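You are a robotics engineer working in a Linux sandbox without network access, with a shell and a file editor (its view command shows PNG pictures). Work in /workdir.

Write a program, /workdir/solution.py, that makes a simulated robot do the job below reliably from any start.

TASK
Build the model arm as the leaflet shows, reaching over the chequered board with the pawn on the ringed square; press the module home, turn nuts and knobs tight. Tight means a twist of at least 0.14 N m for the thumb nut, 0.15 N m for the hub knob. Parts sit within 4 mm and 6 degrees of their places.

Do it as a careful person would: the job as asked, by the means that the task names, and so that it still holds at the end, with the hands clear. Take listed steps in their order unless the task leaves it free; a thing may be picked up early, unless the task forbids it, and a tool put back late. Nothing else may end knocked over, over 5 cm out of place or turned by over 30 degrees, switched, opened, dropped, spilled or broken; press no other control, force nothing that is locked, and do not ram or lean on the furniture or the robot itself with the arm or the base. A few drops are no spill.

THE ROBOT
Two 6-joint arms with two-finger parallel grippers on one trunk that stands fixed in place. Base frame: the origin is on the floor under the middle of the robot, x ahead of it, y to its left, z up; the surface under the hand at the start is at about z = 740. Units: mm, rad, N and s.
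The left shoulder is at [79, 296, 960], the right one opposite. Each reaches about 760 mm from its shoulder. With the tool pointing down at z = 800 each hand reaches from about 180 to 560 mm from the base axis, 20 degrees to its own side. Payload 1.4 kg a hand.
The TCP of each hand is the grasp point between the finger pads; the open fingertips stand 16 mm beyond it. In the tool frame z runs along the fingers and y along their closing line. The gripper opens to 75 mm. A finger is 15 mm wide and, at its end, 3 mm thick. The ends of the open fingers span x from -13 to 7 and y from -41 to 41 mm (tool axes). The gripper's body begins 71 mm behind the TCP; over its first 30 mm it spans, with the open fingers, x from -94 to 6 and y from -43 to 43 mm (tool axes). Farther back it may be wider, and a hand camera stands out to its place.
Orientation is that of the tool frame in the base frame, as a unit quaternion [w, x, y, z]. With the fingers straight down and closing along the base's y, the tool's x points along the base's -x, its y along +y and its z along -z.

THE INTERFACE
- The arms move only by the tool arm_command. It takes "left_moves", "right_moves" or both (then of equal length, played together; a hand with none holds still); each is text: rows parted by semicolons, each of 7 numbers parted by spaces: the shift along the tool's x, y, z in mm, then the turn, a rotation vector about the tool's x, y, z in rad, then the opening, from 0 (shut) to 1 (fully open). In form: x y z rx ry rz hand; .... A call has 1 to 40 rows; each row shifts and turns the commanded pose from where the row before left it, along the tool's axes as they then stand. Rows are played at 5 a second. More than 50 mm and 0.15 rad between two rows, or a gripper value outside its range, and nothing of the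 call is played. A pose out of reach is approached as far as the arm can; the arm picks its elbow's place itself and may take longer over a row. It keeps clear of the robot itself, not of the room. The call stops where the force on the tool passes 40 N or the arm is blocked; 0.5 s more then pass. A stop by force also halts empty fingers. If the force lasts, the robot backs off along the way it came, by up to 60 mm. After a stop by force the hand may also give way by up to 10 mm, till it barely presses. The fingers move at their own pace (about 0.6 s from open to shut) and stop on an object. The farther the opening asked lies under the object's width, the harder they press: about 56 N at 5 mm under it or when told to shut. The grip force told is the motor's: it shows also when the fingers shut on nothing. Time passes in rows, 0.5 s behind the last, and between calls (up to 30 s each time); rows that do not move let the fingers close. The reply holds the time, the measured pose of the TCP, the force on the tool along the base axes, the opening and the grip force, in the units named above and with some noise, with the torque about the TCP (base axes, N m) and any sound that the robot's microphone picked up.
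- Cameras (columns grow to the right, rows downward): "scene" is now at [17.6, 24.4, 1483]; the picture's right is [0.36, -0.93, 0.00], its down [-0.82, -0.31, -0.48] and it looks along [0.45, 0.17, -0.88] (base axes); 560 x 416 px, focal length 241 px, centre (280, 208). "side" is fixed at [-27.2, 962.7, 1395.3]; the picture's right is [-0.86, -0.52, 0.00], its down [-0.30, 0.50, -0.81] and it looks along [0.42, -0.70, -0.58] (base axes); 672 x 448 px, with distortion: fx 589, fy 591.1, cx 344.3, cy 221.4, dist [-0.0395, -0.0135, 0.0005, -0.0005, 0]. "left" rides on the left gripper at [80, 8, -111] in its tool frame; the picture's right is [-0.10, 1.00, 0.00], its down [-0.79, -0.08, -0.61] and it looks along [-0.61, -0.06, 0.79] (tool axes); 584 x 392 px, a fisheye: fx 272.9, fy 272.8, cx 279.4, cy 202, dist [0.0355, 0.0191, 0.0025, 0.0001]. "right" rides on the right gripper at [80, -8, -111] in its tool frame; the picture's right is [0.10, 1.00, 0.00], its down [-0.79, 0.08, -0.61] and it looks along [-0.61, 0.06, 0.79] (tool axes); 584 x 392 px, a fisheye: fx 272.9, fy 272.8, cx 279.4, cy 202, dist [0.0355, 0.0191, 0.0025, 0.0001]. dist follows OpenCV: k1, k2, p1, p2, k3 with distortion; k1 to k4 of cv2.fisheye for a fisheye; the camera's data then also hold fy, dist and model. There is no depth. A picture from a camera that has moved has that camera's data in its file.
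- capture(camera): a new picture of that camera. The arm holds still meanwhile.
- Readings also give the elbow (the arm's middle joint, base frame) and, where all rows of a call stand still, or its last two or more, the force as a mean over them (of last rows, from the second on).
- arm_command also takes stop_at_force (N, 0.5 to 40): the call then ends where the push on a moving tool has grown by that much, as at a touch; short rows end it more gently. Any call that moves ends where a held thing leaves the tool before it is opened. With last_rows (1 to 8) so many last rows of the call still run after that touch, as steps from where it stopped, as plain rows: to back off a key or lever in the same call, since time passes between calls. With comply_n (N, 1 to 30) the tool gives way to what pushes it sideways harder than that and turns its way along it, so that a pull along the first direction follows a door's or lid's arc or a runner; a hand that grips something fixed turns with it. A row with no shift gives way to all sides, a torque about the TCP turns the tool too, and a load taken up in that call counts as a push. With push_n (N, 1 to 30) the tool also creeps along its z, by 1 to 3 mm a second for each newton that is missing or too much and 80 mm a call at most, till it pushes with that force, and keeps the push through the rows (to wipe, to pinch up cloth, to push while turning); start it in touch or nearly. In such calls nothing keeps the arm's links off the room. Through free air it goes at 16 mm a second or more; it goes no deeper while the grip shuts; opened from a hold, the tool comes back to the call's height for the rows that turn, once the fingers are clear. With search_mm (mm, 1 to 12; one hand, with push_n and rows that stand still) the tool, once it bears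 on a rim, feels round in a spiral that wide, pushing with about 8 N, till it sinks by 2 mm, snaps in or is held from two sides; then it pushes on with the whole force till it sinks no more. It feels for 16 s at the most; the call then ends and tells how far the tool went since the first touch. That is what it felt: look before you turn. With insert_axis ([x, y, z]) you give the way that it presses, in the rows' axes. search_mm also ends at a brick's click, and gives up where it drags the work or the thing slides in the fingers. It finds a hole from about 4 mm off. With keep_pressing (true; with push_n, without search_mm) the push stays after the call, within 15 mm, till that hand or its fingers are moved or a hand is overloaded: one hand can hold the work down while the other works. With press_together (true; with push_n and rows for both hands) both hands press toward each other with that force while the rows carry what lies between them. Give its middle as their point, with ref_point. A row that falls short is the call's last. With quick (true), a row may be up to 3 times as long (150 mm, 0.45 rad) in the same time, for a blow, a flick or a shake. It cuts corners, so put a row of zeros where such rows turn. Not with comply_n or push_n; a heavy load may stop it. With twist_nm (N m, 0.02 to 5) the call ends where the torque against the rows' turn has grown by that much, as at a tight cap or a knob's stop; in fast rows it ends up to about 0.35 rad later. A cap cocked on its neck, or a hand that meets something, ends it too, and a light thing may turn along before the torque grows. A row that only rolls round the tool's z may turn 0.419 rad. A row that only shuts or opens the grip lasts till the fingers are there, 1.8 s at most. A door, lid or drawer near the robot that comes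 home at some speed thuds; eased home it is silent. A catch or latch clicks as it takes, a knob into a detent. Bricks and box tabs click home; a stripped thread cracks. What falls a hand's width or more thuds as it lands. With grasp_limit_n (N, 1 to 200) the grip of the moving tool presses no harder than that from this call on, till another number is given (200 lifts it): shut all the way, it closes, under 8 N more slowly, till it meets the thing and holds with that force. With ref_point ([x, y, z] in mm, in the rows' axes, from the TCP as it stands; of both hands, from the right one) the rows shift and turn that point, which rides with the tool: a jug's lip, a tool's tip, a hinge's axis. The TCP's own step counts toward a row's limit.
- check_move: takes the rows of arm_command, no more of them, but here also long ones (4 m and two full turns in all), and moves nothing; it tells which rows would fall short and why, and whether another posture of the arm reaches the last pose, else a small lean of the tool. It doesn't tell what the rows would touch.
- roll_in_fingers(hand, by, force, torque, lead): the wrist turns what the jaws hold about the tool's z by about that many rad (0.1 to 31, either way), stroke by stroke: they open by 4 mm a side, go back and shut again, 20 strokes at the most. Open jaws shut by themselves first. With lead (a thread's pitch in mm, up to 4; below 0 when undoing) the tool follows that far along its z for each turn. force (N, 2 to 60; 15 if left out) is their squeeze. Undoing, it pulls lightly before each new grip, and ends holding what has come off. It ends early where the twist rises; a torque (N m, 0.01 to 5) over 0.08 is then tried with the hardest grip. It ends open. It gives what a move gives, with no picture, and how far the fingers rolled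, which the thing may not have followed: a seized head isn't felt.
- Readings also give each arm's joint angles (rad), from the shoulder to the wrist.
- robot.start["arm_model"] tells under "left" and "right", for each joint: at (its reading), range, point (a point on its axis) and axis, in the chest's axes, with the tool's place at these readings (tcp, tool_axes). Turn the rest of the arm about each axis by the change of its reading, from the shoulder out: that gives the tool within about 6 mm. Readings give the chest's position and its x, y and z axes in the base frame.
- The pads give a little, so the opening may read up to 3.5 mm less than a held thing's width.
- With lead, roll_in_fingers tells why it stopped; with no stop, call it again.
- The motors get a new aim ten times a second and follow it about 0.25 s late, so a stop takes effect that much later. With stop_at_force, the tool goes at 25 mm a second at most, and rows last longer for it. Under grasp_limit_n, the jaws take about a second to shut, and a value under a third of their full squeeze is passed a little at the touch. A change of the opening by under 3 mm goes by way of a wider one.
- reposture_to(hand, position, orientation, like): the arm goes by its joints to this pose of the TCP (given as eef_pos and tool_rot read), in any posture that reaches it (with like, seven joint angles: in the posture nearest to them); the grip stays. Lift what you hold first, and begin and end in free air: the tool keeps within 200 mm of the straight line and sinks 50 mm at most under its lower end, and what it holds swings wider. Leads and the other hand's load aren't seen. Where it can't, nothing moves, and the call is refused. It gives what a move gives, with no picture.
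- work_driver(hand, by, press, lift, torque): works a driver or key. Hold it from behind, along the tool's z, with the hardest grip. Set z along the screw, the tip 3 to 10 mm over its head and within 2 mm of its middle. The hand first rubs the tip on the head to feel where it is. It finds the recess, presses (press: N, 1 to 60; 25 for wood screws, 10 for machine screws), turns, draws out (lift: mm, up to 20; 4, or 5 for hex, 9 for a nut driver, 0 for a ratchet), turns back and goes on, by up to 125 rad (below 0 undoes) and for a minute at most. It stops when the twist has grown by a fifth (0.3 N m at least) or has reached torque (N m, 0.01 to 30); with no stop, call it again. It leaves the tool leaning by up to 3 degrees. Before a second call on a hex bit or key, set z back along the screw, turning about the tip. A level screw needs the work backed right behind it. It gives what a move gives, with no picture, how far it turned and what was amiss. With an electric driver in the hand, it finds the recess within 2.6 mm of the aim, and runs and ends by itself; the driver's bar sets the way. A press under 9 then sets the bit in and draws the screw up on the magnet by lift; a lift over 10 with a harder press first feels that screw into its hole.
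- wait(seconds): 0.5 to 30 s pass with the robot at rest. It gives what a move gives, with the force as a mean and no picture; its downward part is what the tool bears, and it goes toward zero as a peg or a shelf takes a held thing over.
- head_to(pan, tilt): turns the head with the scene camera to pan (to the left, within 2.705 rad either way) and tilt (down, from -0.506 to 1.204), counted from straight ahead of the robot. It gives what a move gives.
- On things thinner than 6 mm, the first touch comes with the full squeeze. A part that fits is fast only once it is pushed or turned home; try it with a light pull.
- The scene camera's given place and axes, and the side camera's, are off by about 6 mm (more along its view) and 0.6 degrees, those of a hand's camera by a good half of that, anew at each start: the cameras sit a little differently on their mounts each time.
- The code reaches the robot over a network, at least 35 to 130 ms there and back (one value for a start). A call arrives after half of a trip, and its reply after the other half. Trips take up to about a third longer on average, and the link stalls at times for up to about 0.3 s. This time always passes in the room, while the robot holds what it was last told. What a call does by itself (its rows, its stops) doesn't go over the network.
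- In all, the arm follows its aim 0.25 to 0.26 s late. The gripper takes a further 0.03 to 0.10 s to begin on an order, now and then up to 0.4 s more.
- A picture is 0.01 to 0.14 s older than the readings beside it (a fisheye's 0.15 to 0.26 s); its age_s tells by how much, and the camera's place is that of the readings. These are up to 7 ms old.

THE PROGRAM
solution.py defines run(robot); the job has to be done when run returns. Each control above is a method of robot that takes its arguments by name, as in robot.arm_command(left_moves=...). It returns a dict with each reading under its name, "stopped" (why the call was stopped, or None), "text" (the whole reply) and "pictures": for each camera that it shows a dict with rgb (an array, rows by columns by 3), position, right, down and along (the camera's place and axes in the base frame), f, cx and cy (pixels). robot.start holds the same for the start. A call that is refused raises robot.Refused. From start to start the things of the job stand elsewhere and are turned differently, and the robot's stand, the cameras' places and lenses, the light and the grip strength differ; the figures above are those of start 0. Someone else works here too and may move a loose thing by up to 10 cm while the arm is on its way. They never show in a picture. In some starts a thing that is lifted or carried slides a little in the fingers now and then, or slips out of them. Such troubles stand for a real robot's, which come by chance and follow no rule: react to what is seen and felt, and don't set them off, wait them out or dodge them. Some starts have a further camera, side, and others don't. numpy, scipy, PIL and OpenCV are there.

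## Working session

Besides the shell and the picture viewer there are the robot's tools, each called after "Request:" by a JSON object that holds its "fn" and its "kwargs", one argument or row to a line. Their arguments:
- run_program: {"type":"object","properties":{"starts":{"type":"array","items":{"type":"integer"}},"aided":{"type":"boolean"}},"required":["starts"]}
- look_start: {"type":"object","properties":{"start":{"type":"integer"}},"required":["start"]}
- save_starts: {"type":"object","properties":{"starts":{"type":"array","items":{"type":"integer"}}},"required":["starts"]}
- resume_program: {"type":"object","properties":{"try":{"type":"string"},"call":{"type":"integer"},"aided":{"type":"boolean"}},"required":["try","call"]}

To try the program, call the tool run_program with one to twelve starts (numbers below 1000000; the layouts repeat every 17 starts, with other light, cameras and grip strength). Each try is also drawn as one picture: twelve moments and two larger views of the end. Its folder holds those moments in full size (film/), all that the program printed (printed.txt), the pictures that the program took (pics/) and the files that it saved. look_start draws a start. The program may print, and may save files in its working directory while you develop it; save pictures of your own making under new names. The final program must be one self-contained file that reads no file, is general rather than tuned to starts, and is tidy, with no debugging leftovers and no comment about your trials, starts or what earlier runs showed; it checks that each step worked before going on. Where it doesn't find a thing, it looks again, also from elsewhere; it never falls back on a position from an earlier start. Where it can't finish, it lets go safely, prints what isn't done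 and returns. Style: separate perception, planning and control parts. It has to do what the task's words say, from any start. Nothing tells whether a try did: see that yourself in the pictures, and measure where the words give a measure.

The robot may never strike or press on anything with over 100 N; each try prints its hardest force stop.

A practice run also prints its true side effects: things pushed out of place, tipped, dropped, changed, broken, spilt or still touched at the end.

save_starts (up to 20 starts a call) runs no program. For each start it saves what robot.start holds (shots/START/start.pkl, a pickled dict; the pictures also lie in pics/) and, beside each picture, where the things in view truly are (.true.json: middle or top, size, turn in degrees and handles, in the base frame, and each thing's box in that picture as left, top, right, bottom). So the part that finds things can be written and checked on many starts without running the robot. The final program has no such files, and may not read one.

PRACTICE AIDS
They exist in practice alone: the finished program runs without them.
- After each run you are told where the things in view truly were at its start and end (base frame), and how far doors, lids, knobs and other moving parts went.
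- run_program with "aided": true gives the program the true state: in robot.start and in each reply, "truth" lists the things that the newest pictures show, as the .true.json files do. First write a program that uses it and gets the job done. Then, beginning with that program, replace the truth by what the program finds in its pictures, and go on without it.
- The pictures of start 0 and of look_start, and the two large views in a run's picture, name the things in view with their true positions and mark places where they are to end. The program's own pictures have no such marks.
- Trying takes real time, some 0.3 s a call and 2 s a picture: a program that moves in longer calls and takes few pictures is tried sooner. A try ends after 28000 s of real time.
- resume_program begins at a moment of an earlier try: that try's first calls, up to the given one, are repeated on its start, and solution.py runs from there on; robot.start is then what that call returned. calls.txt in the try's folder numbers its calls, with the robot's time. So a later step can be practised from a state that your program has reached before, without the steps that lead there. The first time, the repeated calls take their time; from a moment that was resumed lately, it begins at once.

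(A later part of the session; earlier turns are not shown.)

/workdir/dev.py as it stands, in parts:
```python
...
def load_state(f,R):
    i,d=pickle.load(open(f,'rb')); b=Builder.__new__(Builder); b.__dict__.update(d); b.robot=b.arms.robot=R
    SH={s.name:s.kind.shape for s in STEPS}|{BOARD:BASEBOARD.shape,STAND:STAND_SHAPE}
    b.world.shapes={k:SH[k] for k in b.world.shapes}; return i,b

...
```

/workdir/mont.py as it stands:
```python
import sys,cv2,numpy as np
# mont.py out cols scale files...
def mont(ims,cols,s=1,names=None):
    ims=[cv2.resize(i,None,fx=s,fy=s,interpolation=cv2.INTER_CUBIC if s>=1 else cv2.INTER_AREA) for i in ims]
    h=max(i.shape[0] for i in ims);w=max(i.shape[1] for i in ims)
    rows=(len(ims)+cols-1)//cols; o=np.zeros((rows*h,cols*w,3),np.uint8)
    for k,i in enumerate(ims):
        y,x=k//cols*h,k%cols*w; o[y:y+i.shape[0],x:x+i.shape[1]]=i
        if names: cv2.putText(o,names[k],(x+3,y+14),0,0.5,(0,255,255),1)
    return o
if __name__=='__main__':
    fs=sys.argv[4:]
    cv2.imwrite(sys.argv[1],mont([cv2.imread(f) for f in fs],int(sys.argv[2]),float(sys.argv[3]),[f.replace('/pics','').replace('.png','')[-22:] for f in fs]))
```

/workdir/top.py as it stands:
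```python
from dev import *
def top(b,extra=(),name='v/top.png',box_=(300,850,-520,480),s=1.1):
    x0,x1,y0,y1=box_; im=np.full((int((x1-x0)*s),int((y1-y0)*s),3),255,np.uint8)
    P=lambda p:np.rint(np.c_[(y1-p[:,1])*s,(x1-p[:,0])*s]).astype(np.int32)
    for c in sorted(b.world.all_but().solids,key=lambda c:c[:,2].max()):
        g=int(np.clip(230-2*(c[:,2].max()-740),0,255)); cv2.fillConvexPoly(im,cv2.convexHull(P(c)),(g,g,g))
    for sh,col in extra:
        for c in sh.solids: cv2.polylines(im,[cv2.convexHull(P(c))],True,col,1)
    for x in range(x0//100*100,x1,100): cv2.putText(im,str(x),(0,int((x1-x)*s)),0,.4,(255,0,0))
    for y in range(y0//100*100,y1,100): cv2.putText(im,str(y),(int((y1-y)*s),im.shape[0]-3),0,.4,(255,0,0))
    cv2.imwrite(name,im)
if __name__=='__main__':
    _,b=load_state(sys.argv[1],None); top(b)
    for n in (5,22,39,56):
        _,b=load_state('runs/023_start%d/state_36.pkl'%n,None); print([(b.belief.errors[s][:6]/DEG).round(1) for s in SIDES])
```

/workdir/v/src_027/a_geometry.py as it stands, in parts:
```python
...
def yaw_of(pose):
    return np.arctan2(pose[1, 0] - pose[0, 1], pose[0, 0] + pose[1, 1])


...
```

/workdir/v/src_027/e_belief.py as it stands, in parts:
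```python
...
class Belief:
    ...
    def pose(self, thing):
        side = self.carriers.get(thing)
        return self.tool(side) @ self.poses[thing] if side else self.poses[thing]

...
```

View /workdir/v/top.png

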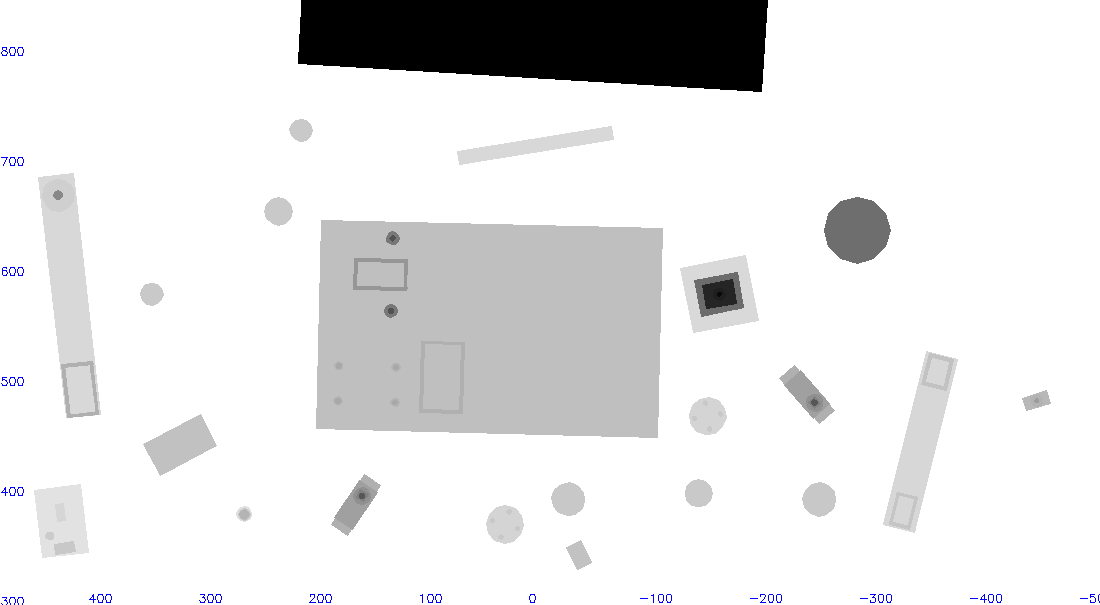

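```bash
cd /workdir; grep -A22 "== second thumb nut" runs/021_start5/log.txt | head -40 | cut -c1-170; echo; grep -A26 "== second thumb nut" runs/027_start73/log.txt | head -40 | cut -c1-170; cat src/f_kinematics.py; cat src/c_hand.py
```

```text
598 t1187 == second thumb nut  [('left', (3.1), (0, 0, 'y', 21, 5, 0.0, 0.0, 0.0), 50)]
600 t1192   see baseboard 0.64/0.65 n83 s18 [1.4 -1.3 -2.5 -0.0 0.0 0.1] 
600 t1192   see second thumb nut 0.68/0.68 n96 s6 [-7.1 2.4 -0.7 0.3 1.1 0.1] 
602 t1194   descend [3.3 0.2 16.6 -0.2 -0.8 0.1] 1.52
603 t1196   descend [1.1 0.0 4.3 0.1 0.0 -0.1] 0.08
604 t1197   descend [0.3 0.2 2.1 -0.0 -0.1 0.0] 0.5
605 t1198   descend [0.5 -0.9 1.8 -0.1 -0.3 0.0] -0.43
606 t1199   shut 0.0 21
606 t1199 SETBACK second thumb nut the fingers have missed the part
609 t1202 == second thumb nut  [('left', (2.9), (0, 0, 'y', 21, 5, 0.0, 0.0, 0.0), 50)]
611 t1204   see baseboard 0.69/0.72 n135 s6 [1.7 0.5 0.0 0.0 -0.0 -0.0] 
611 t1204   see second thumb nut 0.31/0.55 n97 s6 [-0.3 0.3 -1.4 -0.5 -0.2 0.0] [23.1 -6.7 1.6 -0.2 0.1 0.3]
611 t1204   UPSET second thumb nut
611 t1204 SETBACK second thumb nut the part has moved
613 t1206 == second thumb nut  []
613 t1206 SETBACK second thumb nut no hand can take it to its place
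615 t1209 == second thumb nut  []
615 t1209 SETBACK second thumb nut no hand can take it to its place
617 t1213 == second thumb nut  []
617 t1213 SETBACK second thumb nut no hand can take it to its place
619 t1216 == second thumb nut  []
619 t1216 SETBACK second thumb nut no hand can take it to its place
621 t1219 == second thumb nut  []
621 t1219 SETBACK second thumb nut no hand can take it to its place
623 t1223 == second thumb nut  []
623 t1223 SETBACK second thumb nut no hand can take it to its place
623 t1223 FAIL second thumb nut no hand can take it to its place
623 t1223 STATE 623 107
# =============================================================================
# Planning: what an arm can reach
# =============================================================================

MOVING_JOINTS = [0, 1, 3, 4, 5, 6]
LINK_MASSES = np.array([1.4, 1.0, 0.45, 0.4, 0.7])
LEAST_ELBOW_BEND = 0.38
STRETCH_WORTH = np.array([1, 1, 0.45, 1, 1, 1])  # an elbow that is nearly straight moves the tool little
TRUE_JOINT_SLACK = np.array([0, 0, 0.12, 0.02, 0, 0.02])  # how much farther the joints truly go
PAST_THE_MIDDLE = 190


class Kinematics:
    """One arm: a turntable, three pitch joints, a sideways wrist joint and a roll joint."""

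    def __init__(self, model, chest):
        self.rest = np.array(model["at"])[MOVING_JOINTS]
        self.limits = np.array(model["range"])[MOVING_JOINTS]
        self.limits[2, 0] = max(self.limits[2, 0], LEAST_ELBOW_BEND)
        self.points = transform(chest, np.array(model["point"])[MOVING_JOINTS])
        self.axes = unit(np.array(model["axis"])[MOVING_JOINTS]) @ chest[:3, :3].T
        self.tool = chest @ make_pose(model["tcp"], orthonormal(np.transpose(model["tool_axes"])))
        self.base = self.points[0]
        wrist = self.points[5] + self.axes[5] * ((self.points[4] - self.points[5]) @ self.axes[5])
        self.wrist = transform(inverse(self.tool), wrist)
        self.shoulder = np.array([norm((self.points[1] - self.base)[:2]), self.points[1, 2]])
        self.lengths = norm(np.diff(np.vstack([self.points[1:4], wrist]), axis=0))
        self.rest_angles = self._angles(self.tool)
        self.signs = np.sign([wrap(self._angles(self.forward(self.rest + step)) - self.rest_angles)[i]
                              for i, step in enumerate(0.02 * np.eye(6))])

    def chain(self, joints):
        """A point on each joint's axis, the axes, and the tool's pose."""
        motion, points, axes = np.eye(4), [], []
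        for point, axis, angle in zip(self.points, self.axes, joints - self.rest):
            points.append(transform(motion, point))
            axes.append(motion[:3, :3] @ axis)
            motion = turned(motion, axes[-1] * angle, points[-1])
        return np.array(points), np.array(axes), motion @ self.tool

    def forward(self, joints):
        return self.chain(joints)[2]

    def jacobian_and_load(self, joints):
        """The tool's step per rad of each joint, gravity's torque (N m) on each, the tool's pose."""
        points, axes, tool = self.chain(joints)
        middles = np.vstack([(points[1:3] + points[2:4]) / 2, points[4:], points[5] + 30 * tool[:3, 2]])
        borne = np.triu(np.tile(LINK_MASSES, (6, 1)), -1)
        moments = 9.81e-3 * (borne @ middles - borne.sum(1)[:, None] * points)
        load = moments[:, 0] * axes[:, 1] - moments[:, 1] * axes[:, 0]
        return np.c_[np.cross(axes, tool[:3, 3] - points), axes].T, load, tool

    def _angles(self, poses):
        """The arm's geometric angles at tool poses; NaN beyond its reach."""
        wrist = poses[..., :3, :3] @ self.wrist + poses[..., :3, 3]
        offset = (wrist - self.base) * (1, 1, 0)
        out = unit(offset)
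        aside = np.cross(UP, out)
        finger, closing = poses[..., :3, 2], poses[..., :3, 1]
        pitch = np.arctan2(finger[..., 2], (finger * out).sum(-1))
        swing = np.arcsin((finger * aside).sum(-1).clip(-1, 1))
        roll = np.arctan2((np.cross(aside, closing) * finger).sum(-1), (aside * closing).sum(-1))
        upper, fore, hand = self.lengths
        ahead = norm(offset) - self.shoulder[0] - hand * np.cos(pitch)
        above = wrist[..., 2] - self.shoulder[1] - hand * np.sin(pitch)
        cosine = (ahead ** 2 + above ** 2 - upper ** 2 - fore ** 2) / (2 * upper * fore)
        bend = np.where(np.abs(cosine) < 1, np.arccos(np.clip(cosine, -1, 1)), np.nan)
        lift = np.arctan2(above, ahead) + np.arctan2(fore * np.sin(bend), upper + fore * np.cos(bend))
        return np.stack([np.arctan2(out[..., 1], out[..., 0]), lift, bend,
                         pitch - lift + bend, swing, roll], -1)

    def joints(self, poses):
        return self.rest + self.signs * (self._angles(np.asarray(poses)) - self.rest_angles)

    def room(self, joints, slack=0.0):
        """How far the joint nearest to its end is from it."""
        low, high = self.limits.T
        return np.minimum((joints - low + slack) * STRETCH_WORTH, high - joints + slack).min(-1)

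    def radius_of(self, point):
        return norm((point - self.base)[:2])

    def outward(self, point):
        return unit((point - self.base) * (1, 1, 0))

    def pose_at(self, bearing, radius, height, lean):
        """A tool pose by its bearing (degrees, toward the arm's own side) and outward lean."""
        turn = level_pose(*self.base[:2], 0, bearing * DEG * np.sign(self.base[1]))
        return turn @ make_pose((radius, 0, height), leaning_axes(lean * DEG))


class Reach:
    """Kinematics in terms of the tool's true poses and the joints' readings."""

    def __init__(self, arm, offsets, mount, extension):
        self.arm, self.offsets, self.mount, self.extension = arm, offsets, mount, extension

    def joints(self, poses):
        return self.arm.joints(inverse(self.mount) @ poses @ inverse(self.extension)) - self.offsets

    def forward(self, joints):
        return self.mount @ self.arm.forward(joints + self.offsets) @ self.extension

    def margin(self, poses):
        """The room left to the joints, both as they read and as they truly are; negative out of reach."""
        arm, poses = self.arm, np.asarray(poses)
        own_side = poses[..., 1, 3] * np.sign(arm.base[1]) + PAST_THE_MIDDLE
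        rooms = arm.room(self.joints(poses)), arm.room(arm.joints(poses), TRUE_JOINT_SLACK), own_side / 400
        return np.nan_to_num(np.min(rooms, 0), nan=-1.0)


def leaning_axes(lean):
    """The axes of a tool that has its camera toward -x and points down and, by the lean, along x."""
    return rotation((0, -lean, 0)) @ np.diag([-1.0, 1.0, -1.0])
# The robot's hand, in its tool frame. A finger's cross-sections are given as z,
# x of the back edge, and y of the inner and outer face beyond half the opening.
FINGER_FRONT = 6.6
FINGER_SECTIONS = ((15.8, -7, 0.3, 3.2), (-8, -29, 0.8, 6.9), (-36, -55, 2, 18.5),
                   (-58, -92, 2.5, 22), (-72, -92, 2.5, 22))
FINGERTIP = 16.0
FULL_OPENING = 75.0


def hand_shape(opening):
    solids = [[(x, side * (opening / 2 + y), z) for z, back, *faces in pair
               for x in (FINGER_FRONT, back) for y in faces]
              for side in (-1, 1) for pair in itertools.pairwise(FINGER_SECTIONS)]
    return Shape(solids) + block(-43, 0, 102, 90, -101, -58)


@cache
def hand_hull(opening, room=5):
    """The hand with its camera and wrist, and some room round its body."""
    camera = Shape([[(x, y, z) for y in (-26, 26)
                     for x, z in ((90, -98), (110, -124), (84, -144), (64, -118))]])
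    body = block(-43, 0, 102 + 2 * room, 90 + 2 * room, -105, -58 + 0.6 * room)
    return joined([hand_shape(opening), body, camera,
                   block(30, 0, 100, 36, -140, -114), block(-48, 0, 84, 80, -215, -105)])


def finger_outline(opening):
    """The edges of the fingers that their own camera sees against the table."""
    segments = (((-4.1, -0.8, 13), (-42.5, 2.2, -22), 1), ((6.6, 3.14, 13), (6.6, 6.17, -4), 2),
                ((6.6, 7.65, -12), (6.6, 19.3, -40), 1), ((6.6, 0.94, 15.3), (6.6, 2.14, 15.3), 6))
    apart = np.array([0, opening / 2, 0])
    return joined(line((start + apart) * (1, side, 1), (end + apart) * (1, side, 1), weight)
                  for side in (-1, 1) for start, end, weight in segments)
```

```bash
cd /workdir; grep -E "SETBACK|==|FAIL|stroke" runs/021_start5/log.txt | cut -c1-170 | head -50; python - <<'EOF'
from dev import *
for d in ('021_start5','023_start5','023_start22','027_start73','027_start90'):
    _,b=load_state('runs/%s/state_36.pkl'%d,None)
    print(d,[b.belief.pose(n)[:2,3].round() for n in ('first thumb nut','second thumb nut','shoulder knob','elbow knob')])
k=b.arms.kinematics['left']; print(k.base,k.lengths,k.shoulder,k.wrist,k.limits)
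EOF
cat show.py
```

```text
36 t48 == fetch shoulder knob left 1.13 Grip(x=0, y=0, across='y', width=25, tip=4, cost=0.0, swing=0.0, roll=0.0) [380.0 297.5 740.0]
195 t496 == pawn [('left', (0.5), (0, 0, 'y', 9, 10, 0.0, 0.0, 0.0), -12)]
198 t507 SETBACK pawn the part has moved
200 t510 == pawn [('left', (0.5), (0, 0, 'y', 9, 10, 0.0, 0.0, 0.0), -12)]
202 t513 SETBACK pawn the part is not where it was
210 t527 == pawn [('left', (0.5), (0, 0, 'y', 9, 10, 0.0, 0.0, 0.0), -12)]
227 t551 == battery [('left', (0.3), (0, 0, 'x', 32, 9.5, 0.0, 0.0, 0.0), 16)]
248 t579 == driver board [('left', (0.0), (8, 0, 'y', 8, 2.5, 0.0, 0.0, 0.0), 0)]
267 t608 == module [('left', (0.0), (0, 0, 'y', 15, 7, 0.0, 0.0, 0.0), 0)]
290 t646 == shoulder servo [('left', (1.5), (0, 0, 'x', 54, 19, 0.4, 0.0, 0.0), 32)]
310 t680 == clamp bar [('left', (1.1), (0, -22, 'x', 25, 1.2, (0.44), 0.0, 0.0), 24)]
320 t698 SETBACK clamp bar the baseboard is not where it was
334 t726 == clamp bar [('left', (1.1), (0, -22, 'x', 25, 1.2, (0.44), 0.0, 0.0), 24)]
343 t739 SETBACK clamp bar the baseboard is not where it was
358 t769 == clamp bar [('left', (1.1), (0, -22, 'x', 25, 1.2, (0.44), 0.0, 0.0), 24)]
367 t781 SETBACK clamp bar the baseboard is not where it was
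384 t812 == clamp bar [('left', (1.1), (0, -22, 'x', 25, 1.2, (0.44), 0.0, 0.0), 24)]
393 t825 SETBACK clamp bar the baseboard is not where it was
410 t856 == clamp bar [('left', (1.1), (0, -22, 'x', 25, 1.2, (0.44), 0.0, 0.0), 24)]
419 t869 SETBACK clamp bar the baseboard is not where it was
434 t899 == clamp bar [('left', (1.1), (0, -22, 'x', 25, 1.2, (0.44), 0.0, 0.0), 24)]
443 t912 SETBACK clamp bar the baseboard is not where it was
443 t912 FAIL clamp bar the baseboard is not where it was
021_start5 [array([583., 343.]), array([733., 207.]), array([658., 227.]), array([ 403., -155.])]
023_start5 [array([582., 341.]), array([733., 206.]), array([659., 227.]), array([ 402., -155.])]
023_start22 [array([583., 343.]), array([732., 207.]), array([658., 228.]), array([ 402., -155.])]
027_start73 [array([583., 342.]), array([732., 207.]), array([658., 227.]), array([ 402., -155.])]
027_start90 [array([583., 342.]), array([733., 206.]), array([659., 227.]), array([ 402., -155.])]
[ 60.  299.9 919. ] [264.03 252.23  73.97] [ 20.04 959.9 ] [ -44.04   -0.05 -166.37] [[-2.58  3.02]
 [-1.54  2.06]
 [ 0.38  3.05]
 [-1.54  1.54]
 [ 0.03  3.11]
 [-2.06  2.06]]
"""show.py RUN out call[:thing] ... : zoomed overlays of the logged fits"""
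from dev import *
if os.path.exists("v/show.png"): os.remove("v/show.png")
d='runs/'+sys.argv[1]; start,R=record(d); F=shots(d+'/fits.pkl')
SH={s.name:s.kind.shape for s in STEPS}|{BOARD:BASEBOARD.shape,STAND:STAND_SHAPE}
ims=[]
for a in sys.argv[2:]:
    n,th,*h=a.split(':'); n=int(n)
    c=[c for c in R if c['n']==n][0]; k,p=picture(d,c)
    fs=[f for f in F if f[0]==n]
    f=[f for f in fs if f[1].startswith(th)][-1]
    v=View(p,f[2]); v.hand=Shape(f[5])
    shapes=[SH[g[1]].at(f[2]@inverse(g[2])@g[3]) for g in fs]
    px=v.project(SH[f[1]].at(f[3]).corners); cc=(px.min(0)+px.max(0))/2; hh=float(h[0]) if h else np.ptp(px,axis=0).max()/2+25
    ims.append(overlay(v,[Shape(edges=np.zeros((0,10)))],size=330,box_=(*cc,hh)))
    ims.append(overlay(v,shapes,joined(shapes),size=330,box_=(*cc,hh)))
rows=[np.vstack(ims[i:i+2]) for i in range(0,len(ims),2)]
cv2.imwrite('v/show.png',np.hstack(rows))
```

```bash
cd /workdir; python show.py 027_start73 600:second:60 611:second:60 600:second:200; cat src/e_belief.py
```

```text
# =============================================================================
# Perception: where the hands and the parts are believed to be
# =============================================================================

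SIDES = ("left", "right")

# How far an arm's true pose may be from its reading, as standard deviations.
JOINT_OFFSET = np.array([0.5, 0.7, 0.7, 3.0, 2.2, 2.4]) * DEG
JOINT_SAG = np.array([0.01, 0.1, 0.2, 0.8, 0.8, 0.5]) * DEG
JOINT_PLAY = np.array([0.08, 0.03, 0.03, 0.04, 0.06, 0.06]) * DEG
BASE_ERROR = np.r_[14, 7, 8, np.array([0.4, 1.0, 0.5]) * DEG]
LOCAL_ERROR = np.r_[0.6, 0.6, 0.6, np.full(3, 0.11) * DEG]
FLEX_ERROR = np.array([0.04, 0.03])
LENGTH_ERROR = 4.0
ARM_ERRORS = np.r_[JOINT_OFFSET, JOINT_SAG, JOINT_PLAY, BASE_ERROR, FLEX_ERROR, LENGTH_ERROR,
                   LOCAL_ERROR]
USUAL_FLEX = 0.12  # mm that the links yield, unseen by the motors, to 1 N from below
PLAY_TRAVEL = 0.004
MID_REACH_ERROR = 2.0  # in the middle of its reach an arm reads the tool's place this well


@dataclass
class Posture:
    """An arm as its motors tell it; `play` is the way (-1 to 1) that each joint went last."""
    pose: np.ndarray
    joints: np.ndarray
    play: np.ndarray
    force: np.ndarray


class Belief:
    """A Kalman filter over the errors of the arms' readings and the poses of things.

    A thing's pose is kept in the base frame or, if it rides on a hand as a
    camera or a held part does, in that hand's tool frame.
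    """

    def __init__(self, kinematics):
        self.kinematics = kinematics
        self.postures, self.poses, self.carriers = {}, {}, {}
        self.errors = {side: np.zeros(len(ARM_ERRORS)) for side in SIDES}
        self.rows = {side: np.arange(len(ARM_ERRORS)) + i * len(ARM_ERRORS)
                     for i, side in enumerate(SIDES)}
        self.covariance = np.diag(np.tile(ARM_ERRORS, 2) ** 2)
        self._tools = {}
        for side, arm in kinematics.items():
            middle = arm.pose_at(0, 370, 930, 0)
            rates = np.zeros((3, len(self.covariance)))
            rates[:, self.rows[side]] = self._true_tool(side, Posture(middle, arm.joints(middle), 0, 0 * UP))[1][:3]
            shared = rates @ self.covariance
            self.covariance -= shared.T @ np.linalg.solve(shared @ rates.T + np.eye(3) * MID_REACH_ERROR ** 2, shared)

    def _true_tool(self, side, posture):
        """The tool's true pose at a posture, and its step per unit of each of the arm's errors."""
        arm = self.kinematics[side]
        offset, sag, play, others = np.split(self.errors[side], [6, 12, 18])
        _, load, nominal = arm.jacobian_and_load(posture.joints)
        jacobian, _, bent = arm.jacobian_and_load(posture.joints + offset + sag * load
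                                                  + play * posture.play)
        tool = bent @ inverse(nominal) @ posture.pose
        shifts = np.c_[posture.force * (1, 1, 0), posture.force * UP, tool[:3, 2]]
        rest = np.c_[step_carrier(tool[:3, 3] - arm.base), np.eye(6, 3) @ shifts, np.eye(6)]
        return (stepped(raised(tool, USUAL_FLEX * posture.force[2]), rest @ others),
                np.c_[jacobian, jacobian * load, jacobian * posture.play, rest])

    def _posture_after(self, side, pose, joints, force):
        last = self.postures.get(side, Posture(pose, joints, np.zeros(6), force))
        play = (last.play + (joints - last.joints) / PLAY_TRAVEL).clip(-1, 1)
        return Posture(pose, joints, play, force)

    def arm_moved(self, side, pose, joints, force=np.zeros(3)):
        posture = self._posture_after(side, pose, joints, force)
        step = step_between(self.postures.get(side, posture).pose, pose)
        travel = norm(step[:3]) + 150 * norm(step[3:])
        kept = np.exp(-travel / 200 - 0.03 * min(travel, 1))
        local = self.rows[side][-6:]
        self.errors[side][-6:] *= kept
        self.covariance[local] *= kept
        self.covariance[:, local] *= kept
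        self.covariance[local, local] += (1 - kept ** 2) * LOCAL_ERROR ** 2
        self.postures[side] = posture
        self._tools[side] = self._true_tool(side, posture)

    def tool(self, side, posture=None):
        return (self._true_tool(side, posture) if posture else self._tools[side])[0]

    def reading_for(self, side, tool):
        """The pose that the arm will read when its tool truly has this pose."""
        reading = stepped(tool, step_between(self.tool(side), self.postures[side].pose))
        for _ in range(2):
            joints = self.kinematics[side].joints(reading)
            if not np.isnan(joints).any():
                posture = self._posture_after(side, reading, joints, np.zeros(3))
                reading = stepped(reading, step_between(self.tool(side, posture), tool))
        return reading

    def reach(self, side):
        """The arm's kinematics, corrected by the larger of its errors."""
        arm = self.kinematics[side]
        offset, sag, _, base, _, length, _ = np.split(self.errors[side], [6, 12, 18, 24, 26, 27])
        return Reach(arm, offset + sag * arm.jacobian_and_load(self.postures[side].joints)[1],
                     shifted(turned(np.eye(4), base[3:], arm.base), base[:3]), level_pose(z=length[0]))

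    def pose(self, thing):
        side = self.carriers.get(thing)
        return self.tool(side) @ self.poses[thing] if side else self.poses[thing]

    def _rates(self, thing, point):
        """The step of a thing or a hand, referred to a point, per unit of each state."""
        rates = np.zeros((6, len(self.covariance)))
        if thing in SIDES:
            lever = point - self.tool(thing)[:3, 3]
            rates[:, self.rows[thing]] = step_carrier(lever) @ self._tools[thing][1]
        elif thing is not None:
            side = self.carriers.get(thing)
            axes = self.tool(side)[:3, :3] if side else np.eye(3)
            rates = self._rates(side, point)
            rates[:, self.rows[thing]] = (step_carrier(point - self.pose(thing)[:3, 3])
                                          @ np.kron(np.eye(2), axes))
        return rates

    def put(self, thing, pose, doubt, moves_with=None, carrier=None):
        """Sets a thing's pose in the base frame; it shares the error of `moves_with`."""
        if thing not in self.rows:
            self.rows[thing] = len(self.covariance) + np.arange(6)
            self.covariance = np.pad(self.covariance, (0, 6))
        frame = self.tool(carrier) if carrier else np.eye(4)
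        to_frame = np.kron(np.eye(2), frame[:3, :3].T)
        rates = to_frame @ (self._rates(moves_with, pose[:3, 3]) - self._rates(carrier, pose[:3, 3]))
        rows = self.rows[thing]
        self.covariance[rows] = rates @ self.covariance
        self.covariance[:, rows] = self.covariance @ rates.T
        self.covariance[np.ix_(rows, rows)] += to_frame @ doubt @ to_frame.T
        self.poses[thing], self.carriers[thing] = inverse(frame) @ pose, carrier

    def loosen(self, things, doubt, pivot=None):
        """The things may have moved, as one, by a step with this covariance about a point."""
        pivot = self.pose(things[0])[:3, 3] if pivot is None else pivot
        effect = np.zeros((len(self.covariance), 6))
        for thing in things:
            side = self.carriers.get(thing)
            axes = self.tool(side)[:3, :3] if side else np.eye(3)
            effect[self.rows[thing]] = (np.kron(np.eye(2), axes.T)
                                        @ step_carrier(self.pose(thing)[:3, 3] - pivot))
        self.covariance += effect @ doubt @ effect.T

    def doubt(self, thing, observer):
        """Covariance of the thing's pose relative to a camera, a hand or another thing."""
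        point = self.pose(thing)[:3, 3]
        rates = self._rates(thing, point) - self._rates(observer, point)
        return rates @ self.covariance @ rates.T

    def learn(self, thing, observer, doubt_before, pose, doubt_after):
        """Takes in a better estimate of the thing's pose as the observer finds it."""
        point = self.pose(thing)[:3, 3]
        rates = self._rates(thing, point) - self._rates(observer, point)
        gain = np.linalg.solve(doubt_before, rates @ self.covariance).T
        change = gain @ step_between(self.pose(thing), pose)
        self.covariance -= gain @ (doubt_before - doubt_after) @ gain.T
        self.covariance = (self.covariance + self.covariance.T) / 2
        for key, rows in self.rows.items():
            if key in SIDES:
                self.errors[key] += change[rows]
                self._tools[key] = self._true_tool(key, self.postures[key])
            else:
                self.poses[key] = stepped(self.poses[key], change[rows])

    def measure(self, thing, observer, pose, noise):
        """Takes in a measurement of the thing's pose relative to the observer."""
        before = self.doubt(thing, observer) + spread(0.01, 0.01)
        gain = before @ np.linalg.inv(before + noise)
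        found = stepped(self.pose(thing), gain @ step_between(self.pose(thing), pose))
        self.learn(thing, observer, before, found, before - gain @ before)
```

View /workdir/v/show.png

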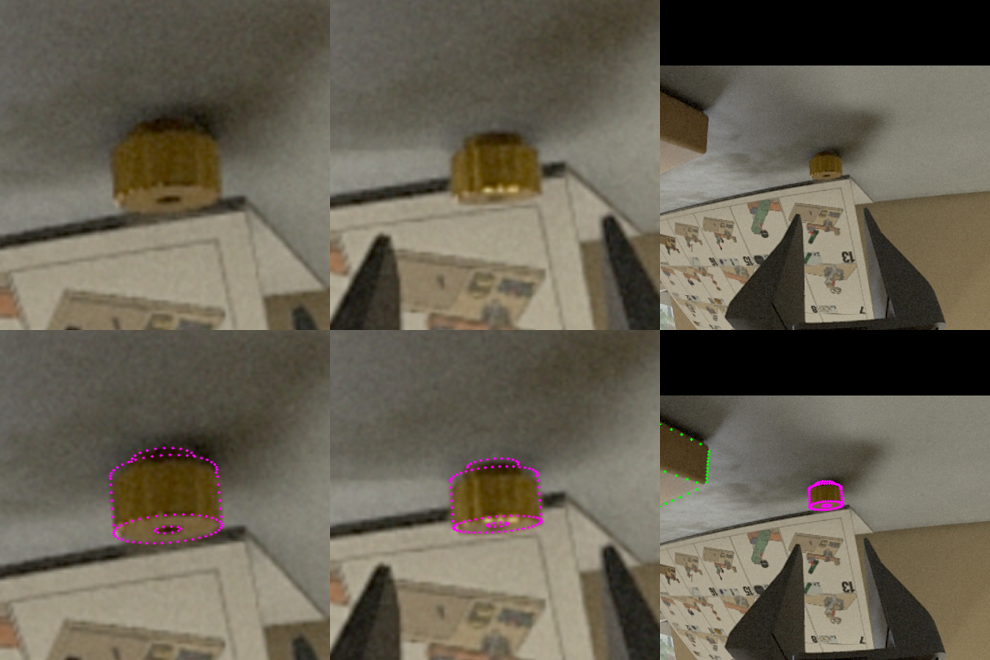

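```bash
cd /workdir; python - <<'EOF'
from top import *
_,b=load_state('runs/027_start35/state_107.pkl',None); top(b,box_=(150,800,-400,700),s=0.95)
for n in b.world.shapes: print(n,b.belief.pose(n)[:3,3].round(),round(yaw_of(b.belief.pose(n))/DEG))
EOF
grep -E "SETBACK|==|FAIL|stroke|found|straighten|skew" runs/027_start31/log.txt | cut -c1-150 | sed -n 1,200p
```

```text
baseboard [462. 173. 740.] -1
upper arm [345. 554. 740.] 158
first thumb nut [610. 469. 740.] -1
second thumb nut [563. 463. 740.] 2
clamp bar [409. 397. 740.] 28
shoulder horn [340. 366. 740.] -9
shoulder servo [555. 352. 740.] 100
driver board [257. 348. 740.] -137
shoulder knob [400.  -1. 740.] 0
battery [419. 129. 760.] -1
finger servo [300.  38. 740.] 12
push rod [600. -59. 740.] 69
pawn [502. 134. 761.] -1
elbow servo [297. -74. 740.] 105
module [ 241. -163.  740.] 13
stand [ 437. -171.  740.] 89
model gripper [ 437. -171.  748.] 89
elbow horn [ 296. -213.  740.] 52
elbow knob [430.  30. 740.] 45
forearm [ 342. -291.  740.] -172
first counterweight [ 588. -335.  740.] 1
second counterweight [296.  -8. 740.] -1
52 t90 found clamp bar [698.5 457.3 740.0] [0.0 0.0 1.0]
52 t90 == fetch clamp bar left 3.02 Grip(x=0, y=0, across='x', width=25, tip=1.2, cost=np.float64(1.0954451150103321), swing=-0.6283185307179586, roll
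85 t159 found push rod [672.2 192.4 740.0] [0.0 0.0 1.0]
85 t159 == fetch push rod left 3.25 Grip(x=0, y=0, across='y', width=12, tip=1.2, cost=np.float64(1.694427190999916), swing=0.4188790204786391, roll=0
91 t176 SETBACK push rod the fingers have missed the part
94 t179 == fetch push rod left 3.25 Grip(x=0, y=0, across='y', width=12, tip=1.2, cost=np.float64(1.694427190999916), swing=0.4188790204786391, roll=0
96 t189 SETBACK push rod the part has moved
114 t229 found push rod [663.1 192.8 740.0] [0.0 0.0 1.0]
114 t229 == fetch push rod left 3.69 Grip(x=-25, y=0, across='y', width=12, tip=1.2, cost=np.float64(2.1944271909999156), swing=0.4188790204786391, ro
121 t250 SETBACK push rod the fingers have missed the part
124 t254 == fetch push rod left 3.69 Grip(x=-25, y=0, across='y', width=12, tip=1.2, cost=np.float64(2.1944271909999156), swing=0.4188790204786391, ro
126 t266 SETBACK push rod the part has moved
128 t269 == fetch push rod left 3.7 Grip(x=0, y=0, across='y', width=12, tip=1.2, cost=np.float64(1.8954451150103322), swing=0.6283185307179586, roll=
135 t285 SETBACK push rod the fingers have missed the part
138 t290 == fetch push rod left 3.69 Grip(x=0, y=0, across='y', width=12, tip=1.2, cost=np.float64(1.8954451150103322), swing=0.6283185307179586, roll
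140 t300 SETBACK push rod the part has moved
160 t351 found push rod [695.0 258.0 740.0] [0.0 0.0 1.0]
178 t401 found push rod [698.2 335.2 740.0] [0.0 0.0 1.0]
178 t401 == fetch push rod left 3.4 Grip(x=0, y=0, across='y', width=12, tip=1.2, cost=np.float64(1.8954451150103322), swing=0.6283185307179586, roll=
184 t419 SETBACK push rod the fingers have missed the part
187 t423 == fetch push rod left 3.45 Grip(x=0, y=0, across='y', width=12, tip=1.2, cost=np.float64(1.8954451150103322), swing=0.6283185307179586, roll
189 t432 SETBACK push rod the part has moved
191 t434 == pawn  [('left', (0.4), (0, 0, 'y', 9, 10, 0.0, 0.0, 0.0), -12)]
212 t474 == battery  [('left', (0.0), (0, 0, 'x', 32, 9.5, 0.0, 0.0, 0.0), 0)]
235 t508 == driver board  [('left', (0.0), (8, 0, 'y', 8, 2.5, 0.0, 0.0, 0.0), 0)]
253 t531 == module  [('left', (0.0), (0, 0, 'y', 15, 7, 0.0, 0.0, 0.0), 0)]
255 t539 SETBACK module the part is not where it was
263 t553 found module [338.1 390.7 740.0] [0.0 0.0 1.0]
263 t553 == module  [('left', (0.0), (0, 0, 'y', 15, 7, 0.0, 0.0, 0.0), 0)]
288 t598 == shoulder servo  [('left', (2.4), (10, 0, 'any', 5, 54, 0.9, 0.0, 0.0), 37)]
308 t629 == clamp bar  [('left', (0.3), (0, 0, 'x', 25, 1.2, (0.0), 0.0, 0.0), 16)]
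333 t668 == first thumb nut  [('left', (0.6), (0, 0, 'y', 21, 5, 0.0, 0.0, 0.0), 24)]
351 t694  stroke left 90.0 24.0
477 t925 == second thumb nut  [('left', (0.1), (0, 0, 'y', 21, 5, 0.0, 0.0, 0.0), 8)]
495 t949  stroke left 190.0 24.0
556 t1106 == shoulder horn  [('left', (0.3), (0, 0, 'any', 34, 1.2, 0.0, 0.0, 0.0), 16)]
596 t1179 found push rod [683.6 343.9 740.0] [0.0 0.0 1.0]
596 t1179 == fetch push rod left 2.86 Grip(x=0, y=0, across='y', width=12, tip=1.2, cost=np.float64(1.694427190999916), swing=0.4188790204786391, roll
612 t1212 == upper arm  [('left', (1.4), (-58, 0, 'any', 8, 15, 1.2, 0.0, 0.0), -12)]
632 t1242 == shoulder knob  [('left', (1.1), (0, 0, 'y', 25, 4, 0.0, 0.0, 0.0), 32)]
651 t1272  stroke left 150.0 24.0
728 t1462  straighten upper arm 5.05 ('left', Grip(x=-58, y=0, across='any', width=8, tip=15, cost=1.2, swing=0.0, roll=0.0))
741 t1481  skew 4.75
741 t1481  straighten upper arm 4.75 ('left', Grip(x=-58, y=0, across='any', width=8, tip=15, cost=1.2, swing=0.0, roll=0.0))
755 t1495  skew 4.48
755 t1495  straighten upper arm 4.48 ('left', Grip(x=-58, y=0, across='any', width=8, tip=15, cost=1.2, swing=0.0, roll=0.0))
768 t1509  skew 3.83
768 t1509 == first counterweight  [('left', (0.3), (0, 0, 'y', 30, 4, 0.0, 0.0, 0.0), 16)]
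787 t1540 == second counterweight  [('left', (0.3), (0, 0, 'y', 30, 4, 0.0, 0.0, 0.0), 16)]
805 t1569 == elbow servo  [('left', (1.4), (0, 0, 'x', 54, 19, 0.4, 0.0, 0.0), 24)]
827 t1602 == elbow horn  [('right', (0.0), (0, 0, 'any', 34, 1.2, 0.0, 0.0, 0.0), 0), ('left', (0.8), (0, 0, 'any', 34, 1.2, 0.0, 0.0, 0.0), -24)]
842 t1629 == elbow horn  [('left', (0.8), (0, 0, 'any', 34, 1.2, 0.0, 0.0, 0.0), -24)]
862 t1669 == forearm  [('right', (0.0), (15, 0, 'y', 29, 1.2, (0.0), 0.0, 0.0), 0), ('left', (1.0), (15, 0, 'y', 29, 1.2, (0.0), 0.0, 0.0), 24)]
877 t1703 == forearm  [('left', (1.0), (15, 0, 'y', 29, 1.2, (0.0), 0.0, 0.0), 24)]
895 t1741 == elbow knob  [('right', (0.0), (0, 0, 'y', 25, 4, 0.0, 0.0, 0.0), 0), ('left', (1.1), (0, 0, 'y', 25, 4, 0.0, 0.0, 0.0), 32)]
913 t1771 == elbow knob  [('left', (1.1), (0, 0, 'y', 25, 4, 0.0, 0.0, 0.0), 32)]
935 t1813  stroke left 80.0 32.0
1064 t2063  straighten upper arm 4.12 None
1064 t2063  straighten forearm 10.49 ('left', Grip(x=15, y=0, across='y', width=29, tip=1.2, cost=np.float64(0.0), swing=0.0, roll=0.0))
1077 t2078  skew 0.33
1077 t2078  straighten upper arm 4.05 None
1077 t2078  straighten upper arm 4.05 None
1077 t2078 == model gripper  [('left', (3.7), (0, 0, 'y', 22, 78.5, 0.0, 0.0, 0.0), 56)]
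1144 t2173 SETBACK model gripper the part does not go in
1211 t2304 SETBACK model gripper the part does not go in
1268 t2405 SETBACK model gripper the part does not go in
1338 t2541 SETBACK model gripper the part does not go in
1383 t2606 == model gripper  []
1383 t2606 SETBACK model gripper no hand can take it to its place
1385 t2608 == model gripper  []
1385 t2608 SETBACK model gripper no hand can take it to its place
1387 t2610 == model gripper  []
1387 t2610 SETBACK model gripper no hand can take it to its place
1389 t2613 == model gripper  []
1389 t2613 SETBACK model gripper no hand can take it to its place
1389 t2613 FAIL model gripper no hand can take it to its place
```

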